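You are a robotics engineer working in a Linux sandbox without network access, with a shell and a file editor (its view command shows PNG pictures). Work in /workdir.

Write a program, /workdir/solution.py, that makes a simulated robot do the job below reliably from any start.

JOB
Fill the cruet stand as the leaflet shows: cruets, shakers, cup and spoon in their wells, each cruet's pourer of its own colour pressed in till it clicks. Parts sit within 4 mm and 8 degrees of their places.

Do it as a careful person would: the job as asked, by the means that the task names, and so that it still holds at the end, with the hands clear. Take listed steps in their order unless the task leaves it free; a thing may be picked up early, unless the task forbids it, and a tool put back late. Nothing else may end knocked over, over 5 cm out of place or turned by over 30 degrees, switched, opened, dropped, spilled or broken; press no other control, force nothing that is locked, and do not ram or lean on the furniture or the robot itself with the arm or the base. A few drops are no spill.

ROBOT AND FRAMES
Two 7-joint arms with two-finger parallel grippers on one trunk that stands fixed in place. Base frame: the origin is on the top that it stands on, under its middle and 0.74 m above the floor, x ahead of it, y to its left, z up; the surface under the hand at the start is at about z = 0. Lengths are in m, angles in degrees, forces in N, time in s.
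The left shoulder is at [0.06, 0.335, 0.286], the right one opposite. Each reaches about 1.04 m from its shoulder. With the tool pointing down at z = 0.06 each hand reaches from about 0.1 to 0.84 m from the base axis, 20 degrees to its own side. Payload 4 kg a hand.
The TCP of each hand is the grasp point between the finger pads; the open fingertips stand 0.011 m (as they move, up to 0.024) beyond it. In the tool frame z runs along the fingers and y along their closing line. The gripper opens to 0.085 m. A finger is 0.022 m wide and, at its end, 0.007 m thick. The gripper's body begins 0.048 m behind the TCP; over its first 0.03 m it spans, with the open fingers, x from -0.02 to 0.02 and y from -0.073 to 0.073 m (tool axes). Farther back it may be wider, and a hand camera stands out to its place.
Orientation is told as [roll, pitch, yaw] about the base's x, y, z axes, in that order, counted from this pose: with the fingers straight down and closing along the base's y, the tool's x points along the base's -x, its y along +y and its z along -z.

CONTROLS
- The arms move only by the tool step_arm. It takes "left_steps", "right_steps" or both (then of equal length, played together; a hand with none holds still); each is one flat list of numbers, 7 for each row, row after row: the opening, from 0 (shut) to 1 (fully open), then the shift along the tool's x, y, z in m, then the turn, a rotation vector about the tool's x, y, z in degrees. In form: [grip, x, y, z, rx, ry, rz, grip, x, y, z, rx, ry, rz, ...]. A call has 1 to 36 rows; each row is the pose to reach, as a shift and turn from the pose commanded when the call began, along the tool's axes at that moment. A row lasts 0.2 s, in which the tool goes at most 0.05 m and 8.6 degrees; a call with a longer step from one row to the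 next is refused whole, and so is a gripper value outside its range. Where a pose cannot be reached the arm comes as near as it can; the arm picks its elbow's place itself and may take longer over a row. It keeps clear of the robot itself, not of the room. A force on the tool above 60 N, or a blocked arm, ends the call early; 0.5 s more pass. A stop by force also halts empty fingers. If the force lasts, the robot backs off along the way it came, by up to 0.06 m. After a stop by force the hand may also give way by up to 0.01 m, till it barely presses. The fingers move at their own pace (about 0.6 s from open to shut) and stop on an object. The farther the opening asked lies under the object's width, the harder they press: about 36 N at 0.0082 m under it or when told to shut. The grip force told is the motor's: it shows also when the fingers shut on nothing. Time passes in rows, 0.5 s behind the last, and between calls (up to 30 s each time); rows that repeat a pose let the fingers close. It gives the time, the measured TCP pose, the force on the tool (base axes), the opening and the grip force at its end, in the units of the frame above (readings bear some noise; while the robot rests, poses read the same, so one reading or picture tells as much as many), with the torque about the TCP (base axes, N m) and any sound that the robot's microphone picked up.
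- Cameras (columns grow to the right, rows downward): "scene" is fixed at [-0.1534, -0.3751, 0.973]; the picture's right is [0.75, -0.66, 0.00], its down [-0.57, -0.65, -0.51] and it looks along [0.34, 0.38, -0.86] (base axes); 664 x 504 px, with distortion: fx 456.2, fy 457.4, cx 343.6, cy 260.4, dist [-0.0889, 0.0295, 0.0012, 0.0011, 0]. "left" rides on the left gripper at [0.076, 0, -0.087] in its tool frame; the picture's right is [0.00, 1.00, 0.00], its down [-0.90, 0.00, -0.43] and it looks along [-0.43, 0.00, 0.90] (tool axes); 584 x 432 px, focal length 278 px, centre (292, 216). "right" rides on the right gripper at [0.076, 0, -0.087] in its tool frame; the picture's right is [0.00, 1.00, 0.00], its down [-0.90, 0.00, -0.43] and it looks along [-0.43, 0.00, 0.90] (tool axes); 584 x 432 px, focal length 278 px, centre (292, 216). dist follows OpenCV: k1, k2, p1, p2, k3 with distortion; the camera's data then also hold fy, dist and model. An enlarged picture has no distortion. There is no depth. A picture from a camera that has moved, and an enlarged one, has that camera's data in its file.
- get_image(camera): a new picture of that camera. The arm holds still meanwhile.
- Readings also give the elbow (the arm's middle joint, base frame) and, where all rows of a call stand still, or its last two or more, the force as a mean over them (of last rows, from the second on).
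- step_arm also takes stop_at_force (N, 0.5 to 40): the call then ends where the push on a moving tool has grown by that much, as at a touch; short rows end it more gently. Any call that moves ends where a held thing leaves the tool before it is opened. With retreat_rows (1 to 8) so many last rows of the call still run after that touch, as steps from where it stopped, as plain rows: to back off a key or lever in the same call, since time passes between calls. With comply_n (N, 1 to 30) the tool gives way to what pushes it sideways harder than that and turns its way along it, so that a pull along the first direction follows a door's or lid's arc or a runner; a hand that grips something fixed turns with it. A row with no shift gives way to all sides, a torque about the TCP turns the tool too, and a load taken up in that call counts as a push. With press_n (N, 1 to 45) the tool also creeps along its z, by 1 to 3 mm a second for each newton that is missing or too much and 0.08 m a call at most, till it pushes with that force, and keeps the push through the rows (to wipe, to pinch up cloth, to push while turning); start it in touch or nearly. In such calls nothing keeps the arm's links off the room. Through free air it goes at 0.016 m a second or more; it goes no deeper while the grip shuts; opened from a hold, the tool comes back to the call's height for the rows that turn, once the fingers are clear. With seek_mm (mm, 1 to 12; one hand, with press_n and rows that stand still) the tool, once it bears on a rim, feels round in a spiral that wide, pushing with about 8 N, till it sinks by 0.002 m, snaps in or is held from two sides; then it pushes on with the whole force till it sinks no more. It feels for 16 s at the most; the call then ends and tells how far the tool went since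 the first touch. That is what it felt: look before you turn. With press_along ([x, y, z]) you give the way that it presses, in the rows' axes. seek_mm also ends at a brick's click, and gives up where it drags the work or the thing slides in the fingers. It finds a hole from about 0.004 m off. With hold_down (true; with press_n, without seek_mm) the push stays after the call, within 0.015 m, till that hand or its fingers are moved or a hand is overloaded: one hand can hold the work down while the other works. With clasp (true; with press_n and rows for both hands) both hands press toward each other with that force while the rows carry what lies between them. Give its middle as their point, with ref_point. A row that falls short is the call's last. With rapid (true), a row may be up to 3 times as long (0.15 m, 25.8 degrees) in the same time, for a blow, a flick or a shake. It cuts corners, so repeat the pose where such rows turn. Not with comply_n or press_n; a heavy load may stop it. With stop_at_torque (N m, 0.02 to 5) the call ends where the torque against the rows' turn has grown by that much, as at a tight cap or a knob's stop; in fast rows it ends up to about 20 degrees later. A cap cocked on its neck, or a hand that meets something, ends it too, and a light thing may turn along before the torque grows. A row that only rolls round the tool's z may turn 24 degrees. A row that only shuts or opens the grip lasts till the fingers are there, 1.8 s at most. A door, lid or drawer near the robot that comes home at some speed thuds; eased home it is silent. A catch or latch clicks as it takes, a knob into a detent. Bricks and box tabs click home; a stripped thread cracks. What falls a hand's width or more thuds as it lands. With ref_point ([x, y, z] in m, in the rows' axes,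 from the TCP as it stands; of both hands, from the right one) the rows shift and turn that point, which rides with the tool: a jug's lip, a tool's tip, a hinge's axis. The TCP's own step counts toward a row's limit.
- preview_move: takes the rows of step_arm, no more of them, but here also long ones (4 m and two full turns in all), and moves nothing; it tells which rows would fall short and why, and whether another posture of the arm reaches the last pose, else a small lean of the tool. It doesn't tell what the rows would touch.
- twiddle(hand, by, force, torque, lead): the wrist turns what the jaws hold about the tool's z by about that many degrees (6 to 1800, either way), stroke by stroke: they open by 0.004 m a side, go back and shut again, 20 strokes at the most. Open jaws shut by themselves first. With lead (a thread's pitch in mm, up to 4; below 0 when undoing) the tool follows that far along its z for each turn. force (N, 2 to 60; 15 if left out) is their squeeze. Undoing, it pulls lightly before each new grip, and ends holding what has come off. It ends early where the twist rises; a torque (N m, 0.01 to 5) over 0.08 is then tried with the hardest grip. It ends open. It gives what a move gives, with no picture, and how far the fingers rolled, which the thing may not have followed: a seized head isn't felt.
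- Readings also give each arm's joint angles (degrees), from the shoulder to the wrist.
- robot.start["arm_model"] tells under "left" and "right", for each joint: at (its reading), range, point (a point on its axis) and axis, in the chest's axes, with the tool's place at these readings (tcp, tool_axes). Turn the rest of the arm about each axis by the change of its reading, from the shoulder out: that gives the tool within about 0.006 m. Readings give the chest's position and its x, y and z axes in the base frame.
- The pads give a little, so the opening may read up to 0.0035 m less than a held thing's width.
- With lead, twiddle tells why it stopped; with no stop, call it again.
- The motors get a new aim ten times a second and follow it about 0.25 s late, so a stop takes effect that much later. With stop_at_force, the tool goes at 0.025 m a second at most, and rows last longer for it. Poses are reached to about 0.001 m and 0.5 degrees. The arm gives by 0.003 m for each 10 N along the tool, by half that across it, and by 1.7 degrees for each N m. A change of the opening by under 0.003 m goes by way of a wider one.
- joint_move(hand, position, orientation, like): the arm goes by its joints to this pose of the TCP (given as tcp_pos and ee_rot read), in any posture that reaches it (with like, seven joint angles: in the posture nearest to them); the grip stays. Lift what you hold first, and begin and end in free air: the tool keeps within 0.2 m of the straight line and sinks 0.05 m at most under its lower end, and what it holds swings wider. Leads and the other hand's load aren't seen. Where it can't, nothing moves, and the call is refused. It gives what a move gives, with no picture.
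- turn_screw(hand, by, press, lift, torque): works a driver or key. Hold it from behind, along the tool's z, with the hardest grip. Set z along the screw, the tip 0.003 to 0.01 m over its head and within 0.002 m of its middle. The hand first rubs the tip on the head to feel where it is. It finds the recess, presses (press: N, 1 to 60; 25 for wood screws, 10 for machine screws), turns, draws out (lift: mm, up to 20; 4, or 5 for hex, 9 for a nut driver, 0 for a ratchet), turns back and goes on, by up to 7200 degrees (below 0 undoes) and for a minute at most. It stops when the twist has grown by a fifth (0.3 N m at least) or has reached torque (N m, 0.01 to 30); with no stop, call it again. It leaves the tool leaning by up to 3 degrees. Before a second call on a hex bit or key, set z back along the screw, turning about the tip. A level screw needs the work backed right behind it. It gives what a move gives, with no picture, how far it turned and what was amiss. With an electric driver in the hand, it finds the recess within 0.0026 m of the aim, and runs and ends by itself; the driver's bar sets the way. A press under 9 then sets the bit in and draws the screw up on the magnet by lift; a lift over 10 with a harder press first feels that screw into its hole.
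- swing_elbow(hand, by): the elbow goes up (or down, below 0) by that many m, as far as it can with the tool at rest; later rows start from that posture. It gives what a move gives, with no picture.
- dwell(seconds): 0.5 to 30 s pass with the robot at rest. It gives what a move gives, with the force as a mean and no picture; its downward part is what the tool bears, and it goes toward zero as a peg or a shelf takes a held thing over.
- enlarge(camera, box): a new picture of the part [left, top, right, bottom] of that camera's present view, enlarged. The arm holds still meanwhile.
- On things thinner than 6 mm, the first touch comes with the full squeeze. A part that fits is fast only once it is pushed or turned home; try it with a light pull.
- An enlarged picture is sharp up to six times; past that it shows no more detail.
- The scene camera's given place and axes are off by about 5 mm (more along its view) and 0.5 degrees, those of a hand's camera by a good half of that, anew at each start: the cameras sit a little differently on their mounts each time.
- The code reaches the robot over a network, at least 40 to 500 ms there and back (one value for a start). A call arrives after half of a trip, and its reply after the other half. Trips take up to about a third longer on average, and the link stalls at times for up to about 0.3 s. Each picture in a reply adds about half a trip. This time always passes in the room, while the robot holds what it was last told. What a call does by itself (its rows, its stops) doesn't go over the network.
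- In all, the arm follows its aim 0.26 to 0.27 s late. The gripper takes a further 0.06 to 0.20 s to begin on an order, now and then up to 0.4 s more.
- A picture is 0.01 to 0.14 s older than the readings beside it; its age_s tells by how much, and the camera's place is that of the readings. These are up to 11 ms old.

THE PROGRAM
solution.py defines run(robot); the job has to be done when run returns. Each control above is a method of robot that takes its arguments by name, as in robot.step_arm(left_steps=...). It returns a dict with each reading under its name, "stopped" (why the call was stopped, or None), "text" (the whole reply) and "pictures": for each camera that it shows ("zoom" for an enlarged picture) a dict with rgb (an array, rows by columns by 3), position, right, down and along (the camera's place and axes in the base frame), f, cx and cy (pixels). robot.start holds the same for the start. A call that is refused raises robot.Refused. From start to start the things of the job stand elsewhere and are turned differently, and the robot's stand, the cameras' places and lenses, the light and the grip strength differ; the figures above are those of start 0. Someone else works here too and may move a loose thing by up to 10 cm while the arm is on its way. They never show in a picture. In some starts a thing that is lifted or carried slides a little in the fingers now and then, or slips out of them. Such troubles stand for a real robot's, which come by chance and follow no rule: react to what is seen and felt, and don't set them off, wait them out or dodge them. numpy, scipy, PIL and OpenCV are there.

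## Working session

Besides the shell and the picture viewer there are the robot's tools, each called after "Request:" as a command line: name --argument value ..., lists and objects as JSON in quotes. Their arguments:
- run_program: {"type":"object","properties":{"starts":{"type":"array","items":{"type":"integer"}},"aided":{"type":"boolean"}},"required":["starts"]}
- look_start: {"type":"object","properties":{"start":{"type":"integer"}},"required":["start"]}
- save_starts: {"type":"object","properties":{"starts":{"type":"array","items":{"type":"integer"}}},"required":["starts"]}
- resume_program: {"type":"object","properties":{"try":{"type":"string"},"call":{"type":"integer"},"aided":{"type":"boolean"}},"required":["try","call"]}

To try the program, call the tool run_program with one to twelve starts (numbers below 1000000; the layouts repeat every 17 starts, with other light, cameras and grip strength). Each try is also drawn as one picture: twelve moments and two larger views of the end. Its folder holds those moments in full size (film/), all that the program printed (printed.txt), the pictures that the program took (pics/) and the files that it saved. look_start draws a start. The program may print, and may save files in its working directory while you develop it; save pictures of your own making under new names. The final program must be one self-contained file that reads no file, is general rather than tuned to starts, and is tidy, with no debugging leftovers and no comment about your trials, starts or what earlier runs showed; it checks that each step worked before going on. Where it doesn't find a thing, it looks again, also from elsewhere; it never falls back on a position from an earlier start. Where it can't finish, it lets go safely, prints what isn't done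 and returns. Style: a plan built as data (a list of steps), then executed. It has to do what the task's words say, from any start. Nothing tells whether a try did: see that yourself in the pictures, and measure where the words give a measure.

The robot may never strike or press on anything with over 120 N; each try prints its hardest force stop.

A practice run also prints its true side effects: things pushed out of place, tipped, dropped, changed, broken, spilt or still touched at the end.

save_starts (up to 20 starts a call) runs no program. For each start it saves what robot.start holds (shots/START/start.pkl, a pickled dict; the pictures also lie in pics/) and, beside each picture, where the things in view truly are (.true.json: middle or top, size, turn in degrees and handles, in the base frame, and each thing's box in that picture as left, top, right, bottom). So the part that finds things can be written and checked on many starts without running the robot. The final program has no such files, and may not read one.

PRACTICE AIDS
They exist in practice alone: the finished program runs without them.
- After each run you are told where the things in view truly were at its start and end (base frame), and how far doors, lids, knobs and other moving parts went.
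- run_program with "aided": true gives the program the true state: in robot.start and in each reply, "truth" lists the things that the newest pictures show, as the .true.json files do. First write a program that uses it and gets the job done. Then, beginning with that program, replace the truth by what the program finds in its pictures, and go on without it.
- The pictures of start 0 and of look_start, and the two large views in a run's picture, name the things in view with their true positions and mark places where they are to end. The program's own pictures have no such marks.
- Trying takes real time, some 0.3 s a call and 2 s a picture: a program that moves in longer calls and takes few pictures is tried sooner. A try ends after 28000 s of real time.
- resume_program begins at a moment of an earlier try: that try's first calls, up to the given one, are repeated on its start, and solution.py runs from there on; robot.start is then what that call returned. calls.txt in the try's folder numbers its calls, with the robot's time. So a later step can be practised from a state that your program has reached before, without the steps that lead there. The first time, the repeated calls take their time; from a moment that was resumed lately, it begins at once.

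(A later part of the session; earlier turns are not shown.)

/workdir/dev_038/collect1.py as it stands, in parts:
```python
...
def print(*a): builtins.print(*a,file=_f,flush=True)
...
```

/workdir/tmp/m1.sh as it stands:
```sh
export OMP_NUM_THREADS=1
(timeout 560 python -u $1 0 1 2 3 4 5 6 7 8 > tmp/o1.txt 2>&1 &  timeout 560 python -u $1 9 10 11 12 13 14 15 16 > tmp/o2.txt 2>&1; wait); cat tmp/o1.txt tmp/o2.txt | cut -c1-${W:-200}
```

```bash
cd /workdir && (time W=150 timeout 550 bash tmp/m1.sh mock.py) 2>&1 | tail -40
```

```text
0 sim1365 cpu34 watch 56/70  adj:bal10 adj:lem8 press:gre spo>rest:r90/45 spo:r60/14 adj:spo5 OK
1 sim1466 cpu39 watch 58/67  bal>rest:l125/44 adj:bal180 adj:lem15 adj:syr20 press:gre spo>rest:r75/14 spo:l30/14 adj:spo5 OK
2 sim1538 cpu26 watch 58/71  adj:oil8 adj:lem27 gre>rest:l90/27 press:gre pep>rest:l110/35 spo:l60/45 adj:spo5 OK
3 sim1472 cpu54 watch 55/72  spo>rest:r90/14 adj:oil38 press:gre yel>rest:r90/27 spo:r30/14 adj:spo5 OK
4 sim1544 cpu35 watch 57/70  bal>rest:l125/44 adj:bal25 press:pur sal>rest:l90/35 spo>rest:l90/14 spo:r52/14 adj:spo5 OK
5 sim1214 cpu43 watch 54/74  adj:syr17 press:gre pep>rest:l90/35 spo:r37/14 adj:spo5 OK
6 sim1341 cpu29 watch 54/77  bal>rest:l90/44 oil>rest:l75/44 press:gre spo:r60/14 adj:spo5 OK
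7 sim1402 cpu30 watch 55/63  sal>rest:r45/35 bal>rest:l90/44 adj:bal7 press:gre spo>rest:r90/14 spo:l37/14 adj:spo5 OK
8 sim1242 cpu25 watch 60/72  nowatch:syr adj:syr15 press:gre spo:r60/45 adj:spo5 OK
9 sim1269 cpu26 watch 59/66  adj:bal25 press:gre pep>rest:l90/35 spo:r30/14 adj:spo5 OK
10 sim1356 cpu69 watch 56/70  adj:bal12 adj:syr13 press:gre spo>rest:r90/14 spo:r37/14 adj:spo5 OK
11 sim1463 cpu34 watch 57/71  lem>rest:l90/44 adj:oil20 adj:syr4 press:gre sal>rest:r110/35 spo>rest:r110/14 spo:l37/14 adj:spo5 OK
12 sim1447 cpu42 watch 55/77  spo>rest:l75/14 oil>rest:l90/44 adj:oil9 adj:bal16 adj:lem11 press:gre spo:r37/14 adj:spo5 OK
13 sim1319 cpu27 watch 54/68  lem>rest:l90/44 adj:lem20 press:gre spo>rest:l90/14 spo:r37/14 adj:spo5 OK
14 sim1445 cpu27 watch 58/75  lem>rest:l90/44 press:gre sal>rest:l135/35 spo>rest:r90/14 spo:r45/14 adj:spo5 OK
15 sim1215 cpu36 watch 61/75  adj:lem60 adj:syr6 press:gre nowatch:yel spo:l45/14 adj:spo5 OK
16 sim1470 cpu30 watch 50/77  lem>rest:l90/44 adj:lem15 press:yel pep>rest:l90/35 spo>rest:r75/14 spo:l45/14 adj:spo5 OK

real	5m14.650s
user	10m0.117s
sys	0m1.649s
```

```bash
cd /workdir && cp solution.py solution_039.py && rm -rf dev_039 && cp -r dev dev_039
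```

```text
(no output)
```

Request:
run_program --starts '[122,123,124,125,126,127,128,129,130,131,132,133]' --aided false

```text
start 122: the program ran to its end; ended at 1585 s after 989 calls; force stops 0; side effects: none; picture: runs/040_start122/film.png
truly, at the start (base frame, m): cruet stand middle [0.23, 0.01, 0.019], turned -86.0 degrees; oil cruet middle [0.193, 0.358, 0.059], turned 63.0 degrees; balsamic cruet middle [0.44, 0.121, 0.059], turned 148.0 degrees; lemon cruet middle [0.439, 0.312, 0.071], turned 39.0 degrees; syrup cruet middle [0.225, 0.233, 0.071], turned 13.0 degrees; steel mixing cup middle [0.549, -0.325, 0.026], turned -68.0 degrees; steel tablespoon middle [0.41, -0.168, 0.008], turned 56.0 degrees; salt shaker middle [0.461, 0.396, 0.047], turned 137.0 degrees; pepper shaker middle [0.455, 0.236, 0.047], turned -91.0 degrees; green pourer middle [0.183, -0.402, 0.029], turned -174.0 degrees; purple pourer middle [0.341, -0.39, 0.041], turned -53.0 degrees; yellow pourer middle [0.27, -0.482, 0.013], turned 1.0 degrees; orange pourer middle [0.473, -0.146, 0.029], turned 105.0 degrees; leaflet middle [0.628, 0.0, 0.133], turned -90.0 degrees; bamboo board middle [0.342, 0.315, 0.006], turned -88.0 degrees; drying board middle [0.357, -0.292, 0.018], turned -88.0 degrees
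truly, at the end (base frame, m): cruet stand middle [0.23, 0.01, 0.019], turned -86.0 degrees; oil cruet middle [0.264, 0.112, 0.073], turned -87.0 degrees; balsamic cruet middle [0.27, 0.046, 0.073], turned -88.0 degrees; lemon cruet middle [0.275, -0.021, 0.073], turned -85.0 degrees; syrup cruet middle [0.28, -0.089, 0.073], turned -85.0 degrees; steel mixing cup middle [0.187, 0.1, 0.042], turned 36.0 degrees; steel tablespoon middle [0.206, 0.033, 0.081], turned -86.0 degrees; salt shaker middle [0.204, -0.028, 0.049], turned 67.0 degrees; pepper shaker middle [0.208, -0.093, 0.049], turned -175.0 degrees; green pourer middle [0.264, 0.112, 0.147], turned 131.0 degrees; purple pourer middle [0.27, 0.046, 0.147], turned 115.0 degrees; yellow pourer middle [0.275, -0.021, 0.147], turned -73.0 degrees; orange pourer middle [0.28, -0.089, 0.147], turned -131.0 degrees
the spoon may have been moved
The cruet stand is filled.

start 123: the program ran to its end; ended at 2416 s after 1219 calls; force stops 0; side effects: none; picture: runs/040_start123/film.png
truly, at the start (base frame, m): cruet stand middle [0.316, 0.058, 0.019], turned -90.0 degrees; oil cruet middle [0.208, 0.358, 0.059], turned 100.0 degrees; balsamic cruet middle [0.163, 0.403, 0.022], turned -84.0 degrees; lemon cruet middle [0.377, 0.336, 0.071], turned -17.0 degrees; syrup cruet middle [0.277, 0.26, 0.071], turned -115.0 degrees; steel mixing cup middle [0.345, -0.169, 0.04], turned 111.0 degrees; steel tablespoon middle [0.162, -0.132, 0.004], turned 129.0 degrees; salt shaker middle [0.546, 0.363, 0.017], turned -89.0 degrees; pepper shaker middle [0.356, 0.516, 0.035], turned 158.0 degrees; green pourer middle [0.332, -0.501, 0.013], turned -91.0 degrees; purple pourer middle [0.421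, 0.143, 0.029], turned -76.0 degrees; yellow pourer middle [0.215, -0.331, 0.029], turned 5.0 degrees; orange pourer middle [0.45, -0.21, 0.041], turned -105.0 degrees; leaflet middle [0.615, 0.054, 0.133], turned -91.0 degrees; drying board middle [0.356, -0.237, 0.018], turned -90.0 degrees; bamboo board middle [0.362, 0.347, 0.006], turned -88.0 degrees
truly, at the end (base frame, m): cruet stand middle [0.316, 0.058, 0.019], turned -90.0 degrees; oil cruet middle [0.358, 0.158, 0.073], turned -91.0 degrees; balsamic cruet middle [0.357, 0.091, 0.073], turned -91.0 degrees; lemon cruet middle [0.357, 0.024, 0.073], turned -90.0 degrees; syrup cruet middle [0.357, -0.042, 0.073], turned -91.0 degrees; steel mixing cup middle [0.28, 0.153, 0.042], turned 126.0 degrees; steel tablespoon middle [0.294, 0.085, 0.081], turned -90.0 degrees; salt shaker middle [0.287, 0.022, 0.049], turned 21.0 degrees; pepper shaker middle [0.286, -0.041, 0.049], turned -67.0 degrees; green pourer middle [0.358, 0.158, 0.147], turned 150.0 degrees; purple pourer middle [0.357, 0.091, 0.147], turned -121.0 degrees; yellow pourer middle [0.357, 0.024, 0.147], turned -41.0 degrees; orange pourer middle [0.357, -0.042, 0.147], turned -150.0 degrees
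the balsamic cruet may have been moved
The cruet stand is filled.

start 124: the program ran to its end; ended at 1872 s after 1012 calls; force stops 0; side effects: none; picture: runs/040_start124/film.png
truly, at the start (base frame, m): cruet stand middle [0.259, 0.023, 0.019], turned -180.0 degrees; oil cruet middle [0.195, 0.394, 0.059], turned -83.0 degrees; balsamic cruet middle [0.352, 0.318, 0.071], turned 159.0 degrees; lemon cruet middle [0.462, 0.39, 0.071], turned -171.0 degrees; syrup cruet middle [0.324, 0.533, 0.059], turned -133.0 degrees; steel mixing cup middle [0.368, -0.133, 0.04], turned 174.0 degrees; steel tablespoon middle [0.462, -0.283, 0.016], turned -6.0 degrees; salt shaker middle [0.467, 0.184, 0.035], turned 45.0 degrees; pepper shaker middle [0.452, 0.533, 0.017], turned 2.0 degrees; green pourer middle [0.467, -0.099, 0.041], turned 100.0 degrees; purple pourer middle [0.332, -0.313, 0.041], turned -160.0 degrees; yellow pourer middle [0.48, -0.156, 0.041], turned -123.0 degrees; orange pourer middle [0.452, -0.027, 0.029], turned 24.0 degrees; drying board middle [0.358, -0.209, 0.018], turned -97.0 degrees; leaflet middle [0.628, 0.064, 0.133], turned -89.0 degrees; bamboo board middle [0.347, 0.358, 0.006], turned -89.0 degrees
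truly, at the end (base frame, m): cruet stand middle [0.259, 0.023, 0.019], turned -180.0 degrees; oil cruet middle [0.36, -0.019, 0.073], turned -180.0 degrees; balsamic cruet middle [0.293, -0.019, 0.073], turned -179.0 degrees; lemon cruet middle [0.225, -0.02, 0.073], turned -180.0 degrees; syrup cruet middle [0.158, -0.02, 0.073], turned -179.0 degrees; steel mixing cup middle [0.353, 0.059, 0.042], turned -156.0 degrees; steel tablespoon middle [0.284, 0.044, 0.081], turned -180.0 degrees; salt shaker middle [0.222, 0.052, 0.049], turned 15.0 degrees; pepper shaker middle [0.158, 0.052, 0.049], turned 150.0 degrees; green pourer middle [0.36, -0.019, 0.147], turned -5.0 degrees; purple pourer middle [0.293, -0.019, 0.147], turned 157.0 degrees; yellow pourer middle [0.225, -0.02, 0.147], turned -77.0 degrees; orange pourer middle [0.158, -0.02, 0.147], turned 10.0 degrees
the spoon may have been moved
The cruet stand is filled.

start 125: the program ran to its end; ended at 1668 s after 1059 calls; force stops 0; side effects: none; picture: runs/040_start125/film.png
truly, at the start (base frame, m): cruet stand middle [0.35, 0.039, 0.019], turned -16.0 degrees; oil cruet middle [0.257, 0.556, 0.022], turned 1.0 degrees; balsamic cruet middle [0.554, 0.353, 0.022], turned 90.0 degrees; lemon cruet middle [0.206, 0.364, 0.059], turned 126.0 degrees; syrup cruet middle [0.322, 0.413, 0.071], turned 23.0 degrees; steel mixing cup middle [0.438, -0.236, 0.04], turned 23.0 degrees; steel tablespoon middle [0.345, -0.36, 0.014], turned -9.0 degrees; salt shaker middle [0.179, 0.506, 0.018], turned -94.0 degrees; pepper shaker middle [0.187, 0.236, 0.035], turned 128.0 degrees; green pourer middle [0.438, -0.134, 0.041], turned 120.0 degrees; purple pourer middle [0.297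, -0.386, 0.013], turned -43.0 degrees; yellow pourer middle [0.201, -0.372, 0.029], turned -170.0 degrees; orange pourer middle [0.18, -0.257, 0.029], turned 92.0 degrees; leaflet middle [0.619, 0.03, 0.133], turned -90.0 degrees; drying board middle [0.356, -0.237, 0.018], turned -90.0 degrees; bamboo board middle [0.356, 0.353, 0.006], turned -90.0 degrees
truly, at the end (base frame, m): cruet stand middle [0.35, 0.039, 0.019], turned -16.0 degrees; oil cruet middle [0.264, 0.108, 0.073], turned -18.0 degrees; balsamic cruet middle [0.33, 0.089, 0.073], turned -17.0 degrees; lemon cruet middle [0.394, 0.071, 0.073], turned -18.0 degrees; syrup cruet middle [0.457, 0.051, 0.073], turned -16.0 degrees; steel mixing cup middle [0.25, 0.03, 0.042], turned 66.0 degrees; steel tablespoon middle [0.319, 0.025, 0.081], turned -16.0 degrees; salt shaker middle [0.375, 0.001, 0.049], turned -149.0 degrees; pepper shaker middle [0.437, -0.019, 0.049], turned 110.0 degrees; green pourer middle [0.264, 0.108, 0.147], turned 149.0 degrees; purple pourer middle [0.33, 0.089, 0.147], turned -117.0 degrees; yellow pourer middle [0.394, 0.071, 0.147], turned -140.0 degrees; orange pourer middle [0.457, 0.051, 0.147], turned 94.0 degrees
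The cruet stand is filled.

start 126: the program ran to its end; ended at 1861 s after 1215 calls; force stops 0; side effects: none; picture: runs/040_start126/film.png
truly, at the start (base frame, m): cruet stand middle [0.308, -0.05, 0.019], turned -90.0 degrees; oil cruet middle [0.322, 0.376, 0.071], turned -121.0 degrees; balsamic cruet middle [0.558, 0.319, 0.022], turned -88.0 degrees; lemon cruet middle [0.206, 0.342, 0.059], turned 25.0 degrees; syrup cruet middle [0.453, 0.398, 0.071], turned -167.0 degrees; steel mixing cup middle [0.389, -0.488, 0.033], turned 177.0 degrees; steel tablespoon middle [0.332, -0.368, 0.016], turned 146.0 degrees; salt shaker middle [0.301, 0.116, 0.034], turned -176.0 degrees; pepper shaker middle [0.172, 0.167, 0.018], turned -85.0 degrees; green pourer middle [0.194, -0.028, 0.029], turned -140.0 degrees; purple pourer middle [0.456, 0.01, 0.029], turned 173.0 degrees; yellow pourer middle [0.439, -0.195, 0.029], turned -117.0 degrees; orange pourer middle [0.389, -0.355, 0.041], turned 40.0 degrees; leaflet middle [0.613, -0.071, 0.133], turned -92.0 degrees; drying board middle [0.347, -0.335, 0.018], turned -92.0 degrees
truly, at the end (base frame, m): cruet stand middle [0.308, -0.05, 0.019], turned -90.0 degrees; oil cruet middle [0.35, 0.05, 0.073], turned -91.0 degrees; balsamic cruet middle [0.35, -0.017, 0.073], turned -90.0 degrees; lemon cruet middle [0.351, -0.084, 0.073], turned -87.0 degrees; syrup cruet middle [0.351, -0.151, 0.073], turned -89.0 degrees; steel mixing cup middle [0.271, 0.043, 0.042], turned -33.0 degrees; steel tablespoon middle [0.286, -0.023, 0.081], turned -90.0 degrees; salt shaker middle [0.279, -0.087, 0.049], turned -131.0 degrees; pepper shaker middle [0.279, -0.15, 0.049], turned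 -7.0 degrees; green pourer middle [0.35, 0.05, 0.147], turned -141.0 degrees; purple pourer middle [0.35, -0.017, 0.147], turned 127.0 degrees; yellow pourer middle [0.351, -0.084, 0.147], turned -159.0 degrees; orange pourer middle [0.351, -0.151, 0.147], turned -169.0 degrees
the oil cruet slipped out of the fingers
the salt shaker may have been moved
The cruet stand is filled.

start 127: the program ran to its end; ended at 1678 s after 1005 calls; force stops 0; side effects: none; picture: runs/040_start127/film.png
truly, at the start (base frame, m): cruet stand middle [0.192, -0.132, 0.019], turned 171.0 degrees; oil cruet middle [0.435, 0.116, 0.071], turned 64.0 degrees; balsamic cruet middle [0.421, -0.05, 0.059], turned -3.0 degrees; lemon cruet middle [0.205, 0.255, 0.059], turned -59.0 degrees; syrup cruet middle [0.176, 0.022, 0.059], turned 129.0 degrees; steel mixing cup middle [0.469, -0.537, 0.04], turned 7.0 degrees; steel tablespoon middle [0.256, -0.536, 0.024], turned -147.0 degrees; salt shaker middle [0.309, 0.309, 0.035], turned -53.0 degrees; pepper shaker middle [0.262, 0.061, 0.047], turned 22.0 degrees; green pourer middle [0.417, -0.427, 0.041], turned 105.0 degrees; purple pourer middle [0.442, -0.258, 0.029], turned -103.0 degrees; yellow pourer middle [0.192, -0.351, 0.029], turned 60.0 degrees; orange pourer middle [0.385, -0.509, 0.041], turned -162.0 degrees; leaflet middle [0.625, -0.118, 0.133], turned -89.0 degrees; drying board middle [0.369, -0.49, 0.018], turned -92.0 degrees; bamboo board middle [0.364, 0.143, 0.006], turned -85.0 degrees
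truly, at the end (base frame, m): cruet stand middle [0.192, -0.132, 0.019], turned 171.0 degrees; oil cruet middle [0.285, -0.19, 0.073], turned 170.0 degrees; balsamic cruet middle [0.218, -0.179, 0.073], turned 172.0 degrees; lemon cruet middle [0.151, -0.168, 0.073], turned 171.0 degrees; syrup cruet middle [0.086, -0.158, 0.073], turned 169.0 degrees; steel mixing cup middle [0.29, -0.111, 0.042], turned -1.0 degrees; steel tablespoon middle [0.221, -0.114, 0.081], turned 171.0 degrees; salt shaker middle [0.162, -0.097, 0.049], turned -47.0 degrees; pepper shaker middle [0.099, -0.087, 0.049], turned -48.0 degrees; green pourer middle [0.285, -0.19, 0.147], turned 157.0 degrees; purple pourer middle [0.218, -0.179, 0.147], turned -80.0 degrees; yellow pourer middle [0.151, -0.168, 0.147], turned 36.0 degrees; orange pourer middle [0.086, -0.158, 0.147], turned 55.0 degrees
The cruet stand is filled.

start 128: the program ran to its end; ended at 1535 s after 1015 calls; force stops 0; side effects: none; picture: runs/040_start128/film.png
truly, at the start (base frame, m): cruet stand middle [0.235, 0.022, 0.019], turned -91.0 degrees; oil cruet middle [0.316, 0.474, 0.059], turned 79.0 degrees; balsamic cruet middle [0.343, 0.39, 0.071], turned 67.0 degrees; lemon cruet middle [0.293, 0.203, 0.071], turned 114.0 degrees; syrup cruet middle [0.42, 0.122, 0.059], turned 10.0 degrees; steel mixing cup middle [0.285, -0.209, 0.04], turned 15.0 degrees; steel tablespoon middle [0.419, -0.207, 0.015], turned -166.0 degrees; salt shaker middle [0.156, 0.225, 0.035], turned 167.0 degrees; pepper shaker middle [0.48, 0.325, 0.017], turned -87.0 degrees; green pourer middle [0.22, -0.453, 0.029], turned -127.0 degrees; purple pourer middle [0.275, -0.356, 0.025], turned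 91.0 degrees; yellow pourer middle [0.15, -0.374, 0.029], turned -99.0 degrees; orange pourer middle [0.385, -0.485, 0.013], turned -1.0 degrees; leaflet middle [0.567, 0.019, 0.133], turned -90.0 degrees; drying board middle [0.306, -0.287, 0.018], turned -90.0 degrees
truly, at the end (base frame, m): cruet stand middle [0.235, 0.022, 0.019], turned -91.0 degrees; oil cruet middle [0.278, 0.121, 0.073], turned -88.0 degrees; balsamic cruet middle [0.278, 0.055, 0.073], turned -91.0 degrees; lemon cruet middle [0.278, -0.012, 0.073], turned -90.0 degrees; syrup cruet middle [0.275, -0.08, 0.073], turned -94.0 degrees; steel mixing cup middle [0.201, 0.116, 0.042], turned 135.0 degrees; steel tablespoon middle [0.214, 0.048, 0.081], turned -91.0 degrees; salt shaker middle [0.203, -0.014, 0.049], turned -74.0 degrees; pepper shaker middle [0.205, -0.078, 0.049], turned -103.0 degrees; green pourer middle [0.278, 0.121, 0.147], turned -108.0 degrees; purple pourer middle [0.278, 0.055, 0.147], turned -125.0 degrees; yellow pourer middle [0.278, -0.012, 0.147], turned -115.0 degrees; orange pourer middle [0.275, -0.08, 0.147], turned -132.0 degrees
the purple pourer slipped out of the fingers
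the spoon slipped out of the fingers
the spoon may have been moved
The cruet stand is filled.

start 129: the program ran to its end; ended at 1597 s after 873 calls; force stops 0; side effects: none; picture: runs/040_start129/film.png
truly, at the start (base frame, m): cruet stand middle [0.21, 0.084, 0.019], turned -172.0 degrees; oil cruet middle [0.393, 0.437, 0.071], turned 83.0 degrees; balsamic cruet middle [0.471, 0.149, 0.059], turned -10.0 degrees; lemon cruet middle [0.399, 0.197, 0.059], turned 169.0 degrees; syrup cruet middle [0.432, 0.308, 0.071], turned 115.0 degrees; steel tablespoon middle [0.414, -0.15, 0.014], turned 175.0 degrees; salt shaker middle [0.43, 0.518, 0.035], turned 62.0 degrees; pepper shaker middle [0.469, 0.453, 0.047], turned -4.0 degrees; green pourer middle [0.398, -0.25, 0.041], turned 59.0 degrees; purple pourer middle [0.456, -0.173, 0.041], turned 25.0 degrees; orange pourer middle [0.324, -0.316, 0.041], turned 84.0 degrees; leaflet middle [0.621, 0.099, 0.133], turned -93.0 degrees; drying board middle [0.356, -0.237, 0.018], turned -90.0 degrees; bamboo board middle [0.356, 0.353, 0.006], turned -90.0 degrees
truly, at the end (base frame, m): cruet stand middle [0.21, 0.084, 0.019], turned -172.0 degrees; oil cruet middle [0.316, 0.057, 0.073], turned -175.0 degrees; balsamic cruet middle [0.249, 0.048, 0.073], turned -173.0 degrees; lemon cruet middle [0.183, 0.038, 0.073], turned -172.0 degrees; syrup cruet middle [0.118, 0.029, 0.073], turned -173.0 degrees; steel mixing cup middle [0.298, 0.133, 0.042], turned 160.0 degrees; steel tablespoon middle [0.232, 0.109, 0.081], turned -172.0 degrees; salt shaker middle [0.17, 0.108, 0.049], turned 24.0 degrees; pepper shaker middle [0.108, 0.1, 0.049], turned -86.0 degrees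; green pourer middle [0.316, 0.057, 0.147], turned 126.0 degrees; purple pourer middle [0.249, 0.048, 0.147], turned -149.0 degrees; yellow pourer middle [0.183, 0.038, 0.147], turned 134.0 degrees; orange pourer middle [0.118, 0.029, 0.147], turned 46.0 degrees
the spoon may have been moved
The cruet stand is filled.

start 130: the program ran to its end; ended at 1589 s after 1012 calls; force stops 0; side effects: none; picture: runs/040_start130/film.png
truly, at the start (base frame, m): cruet stand middle [0.287, -0.059, 0.019], turned -90.0 degrees; oil cruet middle [0.452, -0.035, 0.059], turned 156.0 degrees; balsamic cruet middle [0.332, 0.195, 0.071], turned 101.0 degrees; lemon cruet middle [0.354, 0.471, 0.022], turned 172.0 degrees; syrup cruet middle [0.414, 0.239, 0.071], turned 98.0 degrees; steel mixing cup middle [0.345, -0.272, 0.04], turned 58.0 degrees; steel tablespoon middle [0.127, -0.237, 0.004], turned 92.0 degrees; salt shaker middle [0.176, 0.357, 0.017], turned 80.0 degrees; pepper shaker middle [0.46, 0.062, 0.035], turned -167.0 degrees; green pourer middle [0.29, -0.483, 0.029], turned 146.0 degrees; purple pourer middle [0.47, -0.15, 0.029], turned -55.0 degrees; yellow pourer middle [0.199, -0.436, 0.029], turned 162.0 degrees; orange pourer middle [0.221, -0.251, 0.029], turned 73.0 degrees; leaflet middle [0.613, -0.022, 0.133], turned -90.0 degrees; drying board middle [0.356, -0.337, 0.018], turned -90.0 degrees
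truly, at the end (base frame, m): cruet stand middle [0.287, -0.059, 0.019], turned -90.0 degrees; oil cruet middle [0.328, 0.041, 0.073], turned -90.0 degrees; balsamic cruet middle [0.327, -0.025, 0.073], turned -90.0 degrees; lemon cruet middle [0.329, -0.092, 0.073], turned -89.0 degrees; syrup cruet middle [0.329, -0.16, 0.073], turned -90.0 degrees; steel mixing cup middle [0.25, 0.034, 0.042], turned 178.0 degrees; steel tablespoon middle [0.265, -0.032, 0.081], turned -90.0 degrees; salt shaker middle [0.257, -0.094, 0.049], turned -47.0 degrees; pepper shaker middle [0.256, -0.159, 0.049], turned 164.0 degrees; green pourer middle [0.328, 0.041, 0.147], turned 98.0 degrees; purple pourer middle [0.327, -0.025, 0.147], turned -99.0 degrees; yellow pourer middle [0.329, -0.092, 0.147], turned 148.0 degrees; orange pourer middle [0.329, -0.16, 0.147], turned 28.0 degrees
the salt shaker may have been moved
The cruet stand is filled.

start 131: the program ran to its end; ended at 1624 s after 1021 calls; force stops 0; side effects: none; picture: runs/040_start131/film.png
truly, at the start (base frame, m): cruet stand middle [0.316, -0.042, 0.019], turned -90.0 degrees; oil cruet middle [0.57, 0.293, 0.022], turned 85.0 degrees; balsamic cruet middle [0.183, 0.25, 0.059], turned 122.0 degrees; lemon cruet middle [0.448, 0.227, 0.071], turned 100.0 degrees; syrup cruet middle [0.27, 0.213, 0.071], turned 104.0 degrees; steel mixing cup middle [0.441, -0.344, 0.04], turned 83.0 degrees; steel tablespoon middle [0.4, -0.098, 0.039], turned 61.0 degrees; salt shaker middle [0.238, 0.428, 0.035], turned 45.0 degrees; pepper shaker middle [0.24, 0.326, 0.047], turned -132.0 degrees; green pourer middle [0.324, -0.451, 0.041], turned -155.0 degrees; purple pourer middle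 [0.467, -0.035, 0.029], turned -131.0 degrees; yellow pourer middle [0.211, -0.132, 0.029], turned 110.0 degrees; orange pourer middle [0.445, -0.253, 0.029], turned -97.0 degrees; leaflet middle [0.61, -0.032, 0.133], turned -89.0 degrees; drying board middle [0.348, -0.374, 0.018], turned -100.0 degrees; bamboo board middle [0.361, 0.237, 0.006], turned -90.0 degrees
truly, at the end (base frame, m): cruet stand middle [0.316, -0.042, 0.019], turned -90.0 degrees; oil cruet middle [0.357, 0.058, 0.073], turned -93.0 degrees; balsamic cruet middle [0.358, -0.01, 0.073], turned -90.0 degrees; lemon cruet middle [0.357, -0.076, 0.073], turned -90.0 degrees; syrup cruet middle [0.358, -0.142, 0.073], turned -90.0 degrees; steel mixing cup middle [0.281, 0.052, 0.042], turned -171.0 degrees; steel tablespoon middle [0.294, -0.015, 0.081], turned -90.0 degrees; salt shaker middle [0.285, -0.078, 0.049], turned -150.0 degrees; pepper shaker middle [0.285, -0.143, 0.049], turned -1.0 degrees; green pourer middle [0.357, 0.058, 0.147], turned -173.0 degrees; purple pourer middle [0.358, -0.01, 0.147], turned -175.0 degrees; yellow pourer middle [0.357, -0.076, 0.147], turned -98.0 degrees; orange pourer middle [0.358, -0.142, 0.147], turned -158.0 degrees
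The cruet stand is filled.

start 132: the program ran to its end; ended at 1791 s after 927 calls; force stops 0; side effects: none; picture: runs/040_start132/film.png
truly, at the start (base frame, m): cruet stand middle [0.287, -0.031, 0.019], turned -94.0 degrees; oil cruet middle [0.194, 0.273, 0.059], turned 86.0 degrees; balsamic cruet middle [0.197, 0.353, 0.059], turned -112.0 degrees; lemon cruet middle [0.562, 0.264, 0.022], turned -90.0 degrees; syrup cruet middle [0.352, 0.422, 0.059], turned 96.0 degrees; steel mixing cup middle [0.178, -0.228, 0.028], turned -36.0 degrees; steel tablespoon middle [0.228, -0.448, 0.007], turned -144.0 degrees; salt shaker middle [0.434, 0.397, 0.035], turned -171.0 degrees; pepper shaker middle [0.357, 0.156, 0.047], turned 105.0 degrees; green pourer middle [0.306, -0.514, 0.029], turned 58.0 degrees; purple pourer middle [0.426, -0.044, 0.029], turned -107.0 degrees; yellow pourer middle [0.396, -0.292, 0.041], turned -114.0 degrees; orange pourer middle [0.489, -0.308, 0.029], turned -75.0 degrees; leaflet middle [0.609, -0.028, 0.133], turned -87.0 degrees; drying board middle [0.356, -0.337, 0.018], turned -90.0 degrees
truly, at the end (base frame, m): cruet stand middle [0.287, -0.031, 0.019], turned -94.0 degrees; oil cruet middle [0.336, 0.066, 0.073], turned -95.0 degrees; balsamic cruet middle [0.331, 0.0, 0.073], turned -95.0 degrees; lemon cruet middle [0.327, -0.067, 0.073], turned -93.0 degrees; syrup cruet middle [0.321, -0.135, 0.073], turned -95.0 degrees; steel mixing cup middle [0.258, 0.064, 0.042], turned 49.0 degrees; steel tablespoon middle [0.268, -0.003, 0.081], turned -94.0 degrees; salt shaker middle [0.255, -0.065, 0.049], turned -71.0 degrees; pepper shaker middle [0.25, -0.128, 0.049], turned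 117.0 degrees; green pourer middle [0.336, 0.066, 0.147], turned -38.0 degrees; purple pourer middle [0.331, 0.0, 0.147], turned -157.0 degrees; yellow pourer middle [0.327, -0.067, 0.147], turned 33.0 degrees; orange pourer middle [0.321, -0.135, 0.147], turned -81.0 degrees
The cruet stand is filled.

start 133: the program ran to its end; ended at 1675 s after 1086 calls; force stops 0; side effects: none; picture: runs/040_start133/film.png
truly, at the start (base frame, m): cruet stand middle [0.235, 0.111, 0.019], turned -87.0 degrees; oil cruet middle [0.351, 0.381, 0.071], turned 152.0 degrees; lemon cruet middle [0.52, 0.604, 0.022], turned -2.0 degrees; syrup cruet middle [0.453, 0.248, 0.059], turned 0.0 degrees; steel mixing cup middle [0.199, -0.317, 0.028], turned -129.0 degrees; steel tablespoon middle [0.464, -0.236, 0.008], turned -55.0 degrees; salt shaker middle [0.168, 0.379, 0.017], turned -89.0 degrees; pepper shaker middle [0.344, 0.466, 0.047], turned -45.0 degrees; green pourer middle [0.204, -0.084, 0.029], turned 133.0 degrees; purple pourer middle [0.424, -0.33, 0.029], turned -171.0 degrees; yellow pourer middle [0.398, -0.206, 0.041], turned -141.0 degrees; orange pourer middle [0.466, -0.108, 0.041], turned -124.0 degrees; drying board middle [0.356, -0.187, 0.018], turned -90.0 degrees; leaflet middle [0.626, 0.119, 0.133], turned -89.0 degrees; bamboo board middle [0.356, 0.403, 0.006], turned -90.0 degrees
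truly, at the end (base frame, m): cruet stand middle [0.235, 0.111, 0.019], turned -87.0 degrees; oil cruet middle [0.272, 0.214, 0.073], turned -88.0 degrees; balsamic cruet middle [0.274, 0.147, 0.073], turned -89.0 degrees; lemon cruet middle [0.279, 0.08, 0.073], turned -88.0 degrees; syrup cruet middle [0.281, 0.013, 0.073], turned -87.0 degrees; steel mixing cup middle [0.194, 0.204, 0.042], turned 68.0 degrees; steel tablespoon middle [0.212, 0.137, 0.081], turned -87.0 degrees; salt shaker middle [0.206, 0.074, 0.049], turned 133.0 degrees; pepper shaker middle [0.209, 0.01, 0.049], turned 64.0 degrees; green pourer middle [0.272, 0.214, 0.147], turned -120.0 degrees; purple pourer middle [0.274, 0.147, 0.147], turned 101.0 degrees; yellow pourer middle [0.279, 0.08, 0.147], turned 16.0 degrees; orange pourer middle [0.281, 0.013, 0.147], turned -160.0 degrees
the salt shaker may have been moved
The cruet stand is filled.
```

```bash
cd /workdir && md5sum solution.py solution_039.py && ls runs | tail -14 && ls runs/040_start122 && cat tmp/v032.py | head -60; for d in runs/040_start*; do echo "== $d"; cat $d/printed.txt | cut -c1-200 | head -20; done
```

```text
afe6b2c79f24ed3fed689147f8d4c72e  solution.py
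afe6b2c79f24ed3fed689147f8d4c72e  solution_039.py
038_start120
038_start121
040_start122
040_start123
040_start124
040_start125
040_start126
040_start127
040_start128
040_start129
040_start130
040_start131
040_start132
040_start133
calls.txt
film
film.png
pics
printed.txt
solution.py
import numpy as np
# stand (x,y,yaw); oil, bals, lemon, syrup (x,y,yaw); cup; spoon(x,y,yaw); salt; pepper
D={
98:[(.287,-.031,-94),(.336,.065,-95),(.33,-.001,-95),(.327,-.069,-93),(.322,-.135,-96),(.259,.066),(.268,-.004,-96),(.254,-.064),(.249,-.129)],
99:[(.235,.111,-87),(.271,.215,-86),(.276,.147,-90),(.279,.08,-87),(.282,.012,-88),(.194,.203),(.212,.136,-87),(.208,.074),(.21,.009)],
100:[(.245,.163,74),(.175,.079,73),(.195,.144,73),(.214,.208,74),(.232,.271,74),(.252,.063),(.258,.132,73),(.283,.19),(.301,.25)],
101:[(.31,-.008,-20),(.229,.066,-21),(.291,.043,-18),(.355,.021,-20),(.417,-.003,-21),(.21,-.009),(.278,-.02,-19),(.333,-.049),(.393,-.07)],
102:[(.322,.069,-93),(.368,.167,-91),(.364,.1,-92),(.362,.032,-93),(.358,-.034,-93),(.29,.165),(.301,.096,-93),(.29,.033),(.287,-.029)],
103:[(.277,-.098,2),(.174,-.059,2),(.243,-.057,1),(.311,-.055,3),(.377,-.053,2),(.186,-.136),(.252,-.12,2),(.315,-.128),(.378,-.125)],
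104:[(.34,.125,-179),(.441,.084,179),(.374,.085,180),(.307,.083,-179),(.239,.082,-178),(.433,.163),(.365,.148,-179),(.304,.155),(.24,.155)],
105:[(.23,.01,-86),(.265,.112,-87),(.27,.046,-87),(.274,-.02,-89),(.279,-.088,-86),(.188,.101),(.206,.035,-86),(.204,-.028),(.207,-.093)],
106:[(.316,.058,-90),(.359,.158,-90),(.359,.091,-90),(.358,.024,-88),(.358,-.042,-89),(.28,.152),(.295,.084,-90),(.287,.022),(.285,-.043)],
107:[(.259,.023,-180),(.359,-.019,-180),(.292,-.02,-180),(.226,-.021,179),(.158,-.02,-179),(.352,.058),(.285,.045,-180),(.222,.054),(.158,.052)],
108:[(.35,.039,-16),(.265,.108,-15),(.329,.09,-15),(.395,.07,-19),(.458,.05,-17),(.25,.032),(.318,.025,-16),(.376,-.001),(.438,-.019)],
109:[(.308,-.05,-90),(.351,.05,-92),(.349,-.016,-88),(.351,-.083,-89),(.35,-.151,-89),(.271,.043),(.286,-.025,-89),(.279,-.087),(.278,-.15)],
}
W=[(-100.5,42),(-33.5,42),(33.5,42),(100.5,42),(-94,-36),(-26,-22.5),(36,-30),(100,-30)]
for s,r in D.items():
    x,y,a=r[0];c,n=np.cos(np.radians(a)),np.sin(np.radians(a))
    e=[];t=[]
    for p,w in zip(r[1:],W):
        d=(np.array(p[:2])-(x,y))*1000
        l=np.array([c*d[0]+n*d[1],-n*d[0]+c*d[1]])
        e.append(np.hypot(*(l-w)))
        if len(p)>2:t.append(abs((p[2]-a+180)%360-180))
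    print(s,np.round(e,1),'max mm %.1f'%max(e),'max deg',max(t))
== runs/040_start122
the spoon may have been moved
The cruet stand is filled.
== runs/040_start123
the balsamic cruet may have been moved
The cruet stand is filled.
== runs/040_start124
the spoon may have been moved
The cruet stand is filled.
== runs/040_start125
The cruet stand is filled.
== runs/040_start126
the oil cruet slipped out of the fingers
the salt shaker may have been moved
The cruet stand is filled.
== runs/040_start127
The cruet stand is filled.
== runs/040_start128
the purple pourer slipped out of the fingers
the spoon slipped out of the fingers
the spoon may have been moved
The cruet stand is filled.
== runs/040_start129
the spoon may have been moved
The cruet stand is filled.
== runs/040_start130
the salt shaker may have been moved
The cruet stand is filled.
== runs/040_start131
The cruet stand is filled.
== runs/040_start132
The cruet stand is filled.
== runs/040_start133
the salt shaker may have been moved
The cruet stand is filled.
```

View /workdir/runs/040_start128/film.png

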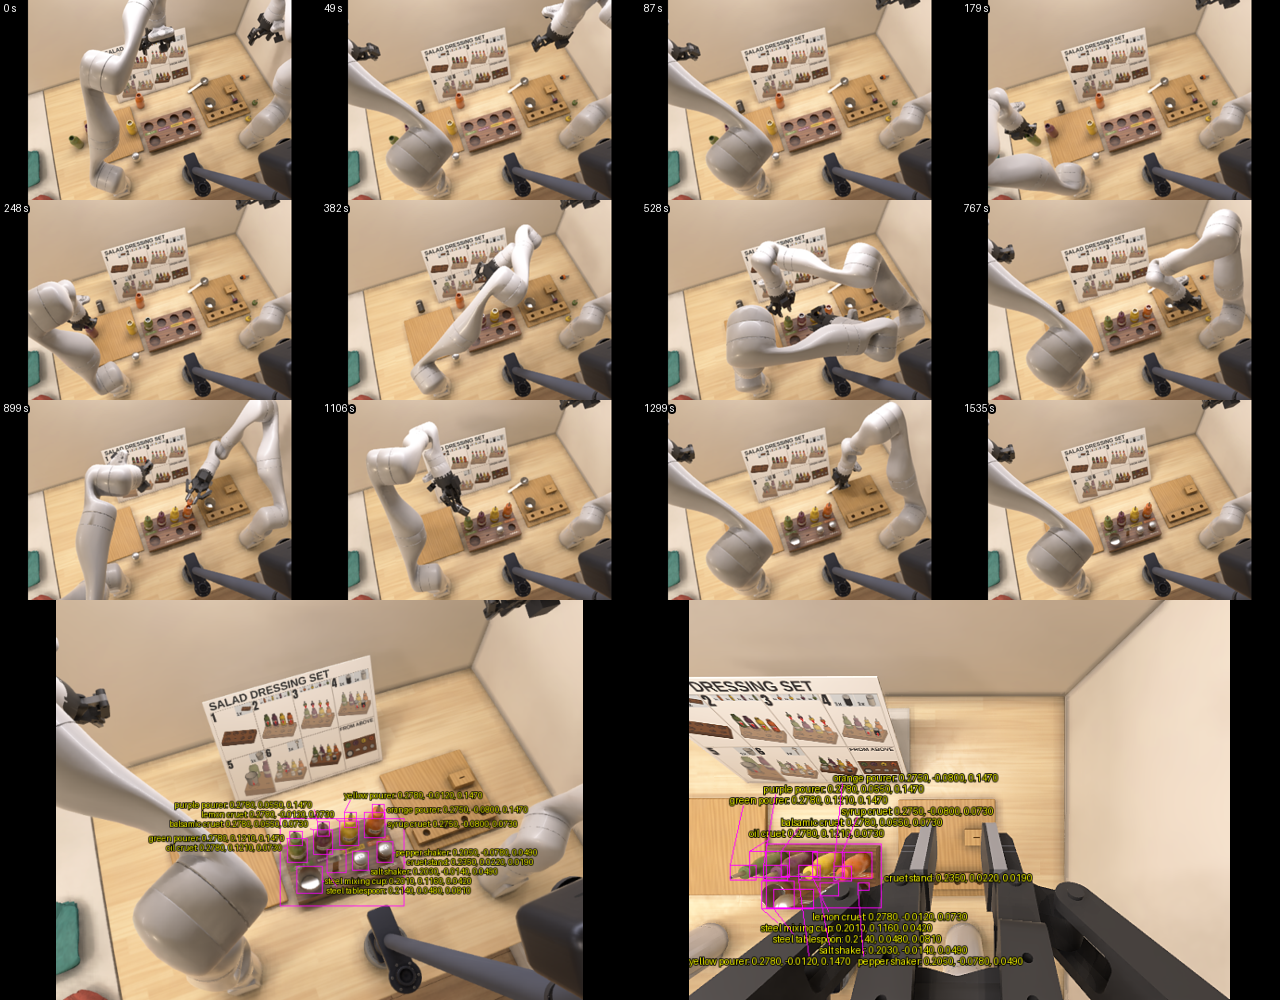

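```bash
cd /workdir && cat > tmp/v040.py <<'EOF'
import numpy as np
D={
122:[(.23,.01,-86),(.264,.112,-87),(.27,.046,-88),(.275,-.021,-85),(.28,-.089,-85),(.187,.1),(.206,.033,-86),(.204,-.028),(.208,-.093)],
123:[(.316,.058,-90),(.358,.158,-91),(.357,.091,-91),(.357,.024,-90),(.357,-.042,-91),(.28,.153),(.294,.085,-90),(.287,.022),(.286,-.041)],
124:[(.259,.023,-180),(.36,-.019,-180),(.293,-.019,-179),(.225,-.02,-180),(.158,-.02,-179),(.353,.059),(.284,.044,-180),(.222,.052),(.158,.052)],
125:[(.35,.039,-16),(.264,.108,-18),(.33,.089,-17),(.394,.071,-18),(.457,.051,-16),(.25,.03),(.319,.025,-16),(.375,.001),(.437,-.019)],
126:[(.308,-.05,-90),(.35,.05,-91),(.35,-.017,-90),(.351,-.084,-87),(.351,-.151,-89),(.271,.043),(.286,-.023,-90),(.279,-.087),(.279,-.15)],
127:[(.192,-.132,171),(.285,-.19,170),(.218,-.179,172),(.151,-.168,171),(.086,-.158,169),(.29,-.111),(.221,-.114,171),(.162,-.097),(.099,-.087)],
128:[(.235,.022,-91),(.278,.121,-88),(.278,.055,-91),(.278,-.012,-90),(.275,-.08,-94),(.201,.116),(.214,.048,-91),(.203,-.014),(.205,-.078)],
129:[(.21,.084,-172),(.316,.057,-175),(.249,.048,-173),(.183,.038,-172),(.118,.029,-173),(.298,.133),(.232,.109,-172),(.17,.108),(.108,.1)],
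130:[(.287,-.059,-90),(.328,.041,-90),(.327,-.025,-90),(.329,-.092,-89),(.329,-.16,-90),(.25,.034),(.265,-.032,-90),(.257,-.094),(.256,-.159)],
131:[(.316,-.042,-90),(.357,.058,-93),(.358,-.01,-90),(.357,-.076,-90),(.358,-.142,-90),(.281,.052),(.294,-.015,-90),(.285,-.078),(.285,-.143)],
132:[(.287,-.031,-94),(.336,.066,-95),(.331,.0,-95),(.327,-.067,-93),(.321,-.135,-95),(.258,.064),(.268,-.003,-94),(.255,-.065),(.25,-.128)],
133:[(.235,.111,-87),(.272,.214,-88),(.274,.147,-89),(.279,.08,-88),(.281,.013,-87),(.194,.204),(.212,.137,-87),(.206,.074),(.209,.01)],
}
W=[(-100.5,42),(-33.5,42),(33.5,42),(100.5,42),(-94,-36),(-26,-22.5),(36,-30),(100,-30)]
for s,r in D.items():
    x,y,a=r[0];c,n=np.cos(np.radians(a)),np.sin(np.radians(a))
    e=[];t=[]
    for p,w in zip(r[1:],W):
        d=(np.array(p[:2])-(x,y))*1000
        l=np.array([c*d[0]+n*d[1],-n*d[0]+c*d[1]])
        e.append(np.hypot(*(l-w)))
        if len(p)>2:t.append(abs((p[2]-a+180)%360-180))
    print(s,np.round(e,1),'max mm %.1f'%max(e),'max deg',max(t))
EOF
python tmp/v040.py; head -5 runs/040_start123/calls.txt | cut -c1-250; for d in runs/040_start*; do echo "$d clicks $(grep -ci click $d/calls.txt) thud $(grep -ci thud $d/calls.txt) leant $(grep -ci leant $d/calls.txt $d/printed.txt | tr '\n' ' ')"; done
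```

```text
122 [1.5 0.6 0.9 2.  1.4 1.4 1.4 1.5] max mm 2.0 max deg 2
123 [0.5 1.1 1.1 1.1 1.  1.1 1.  1. ] max mm 1.1 max deg 1
124 [0.5 0.5 1.1 1.1 0.  1.8 1.4 1.4] max mm 1.8 max deg 1
125 [1.3 0.7 0.9 1.4 0.4 0.5 1.5 1.8] max mm 1.8 max deg 2
126 [0.5 0.5 1.1 1.1 1.4 1.1 1.4 1. ] max mm 1.4 max deg 3
127 [0.9 0.6 1.4 0.3 0.5 0.3 0.9 1.1] max mm 1.4 max deg 2
128 [1.1 0.5 1.6 0.8 0.7 1.1 1.5 1.8] max mm 1.8 max deg 3
129 [0.9 0.9 0.4 1.8 0.3 1.1 0.7 1.2] max mm 1.8 max deg 3
130 [1.1 2.1 0.5 0.5 1.4 1.1 1.  1. ] max mm 2.1 max deg 1
131 [1.1 1.5 1.1 0.5 1.  1.1 1.  1.4] max mm 1.5 max deg 3
132 [0.3 0.6 0.6 1.2 1.3 1.7 0.5 0.7] max mm 1.7 max deg 1
133 [0.5 1.2 0.4 1.2 1.  1.5 1.1 1.3] max mm 1.5 max deg 2
1 2.0 s joint_move
2 4.0 s joint_move
3 6.1 s joint_move
4 8.3 s joint_move
5 11.0 s joint_move
runs/040_start122 clicks 0 thud 0 leant runs/040_start122/calls.txt:0 runs/040_start122/printed.txt:0 
runs/040_start123 clicks 0 thud 0 leant runs/040_start123/calls.txt:0 runs/040_start123/printed.txt:0 
runs/040_start124 clicks 0 thud 0 leant runs/040_start124/calls.txt:0 runs/040_start124/printed.txt:0 
runs/040_start125 clicks 0 thud 0 leant runs/040_start125/calls.txt:0 runs/040_start125/printed.txt:0 
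runs/040_start126 clicks 0 thud 0 leant runs/040_start126/calls.txt:0 runs/040_start126/printed.txt:0 
runs/040_start127 clicks 0 thud 0 leant runs/040_start127/calls.txt:0 runs/040_start127/printed.txt:0 
runs/040_start128 clicks 0 thud 0 leant runs/040_start128/calls.txt:0 runs/040_start128/printed.txt:0 
runs/040_start129 clicks 0 thud 0 leant runs/040_start129/calls.txt:0 runs/040_start129/printed.txt:0 
runs/040_start130 clicks 0 thud 0 leant runs/040_start130/calls.txt:0 runs/040_start130/printed.txt:0 
runs/040_start131 clicks 0 thud 0 leant runs/040_start131/calls.txt:0 runs/040_start131/printed.txt:0 
runs/040_start132 clicks 0 thud 0 leant runs/040_start132/calls.txt:0 runs/040_start132/printed.txt:0 
runs/040_start133 clicks 0 thud 0 leant runs/040_start133/calls.txt:0 runs/040_start133/printed.txt:0 
```

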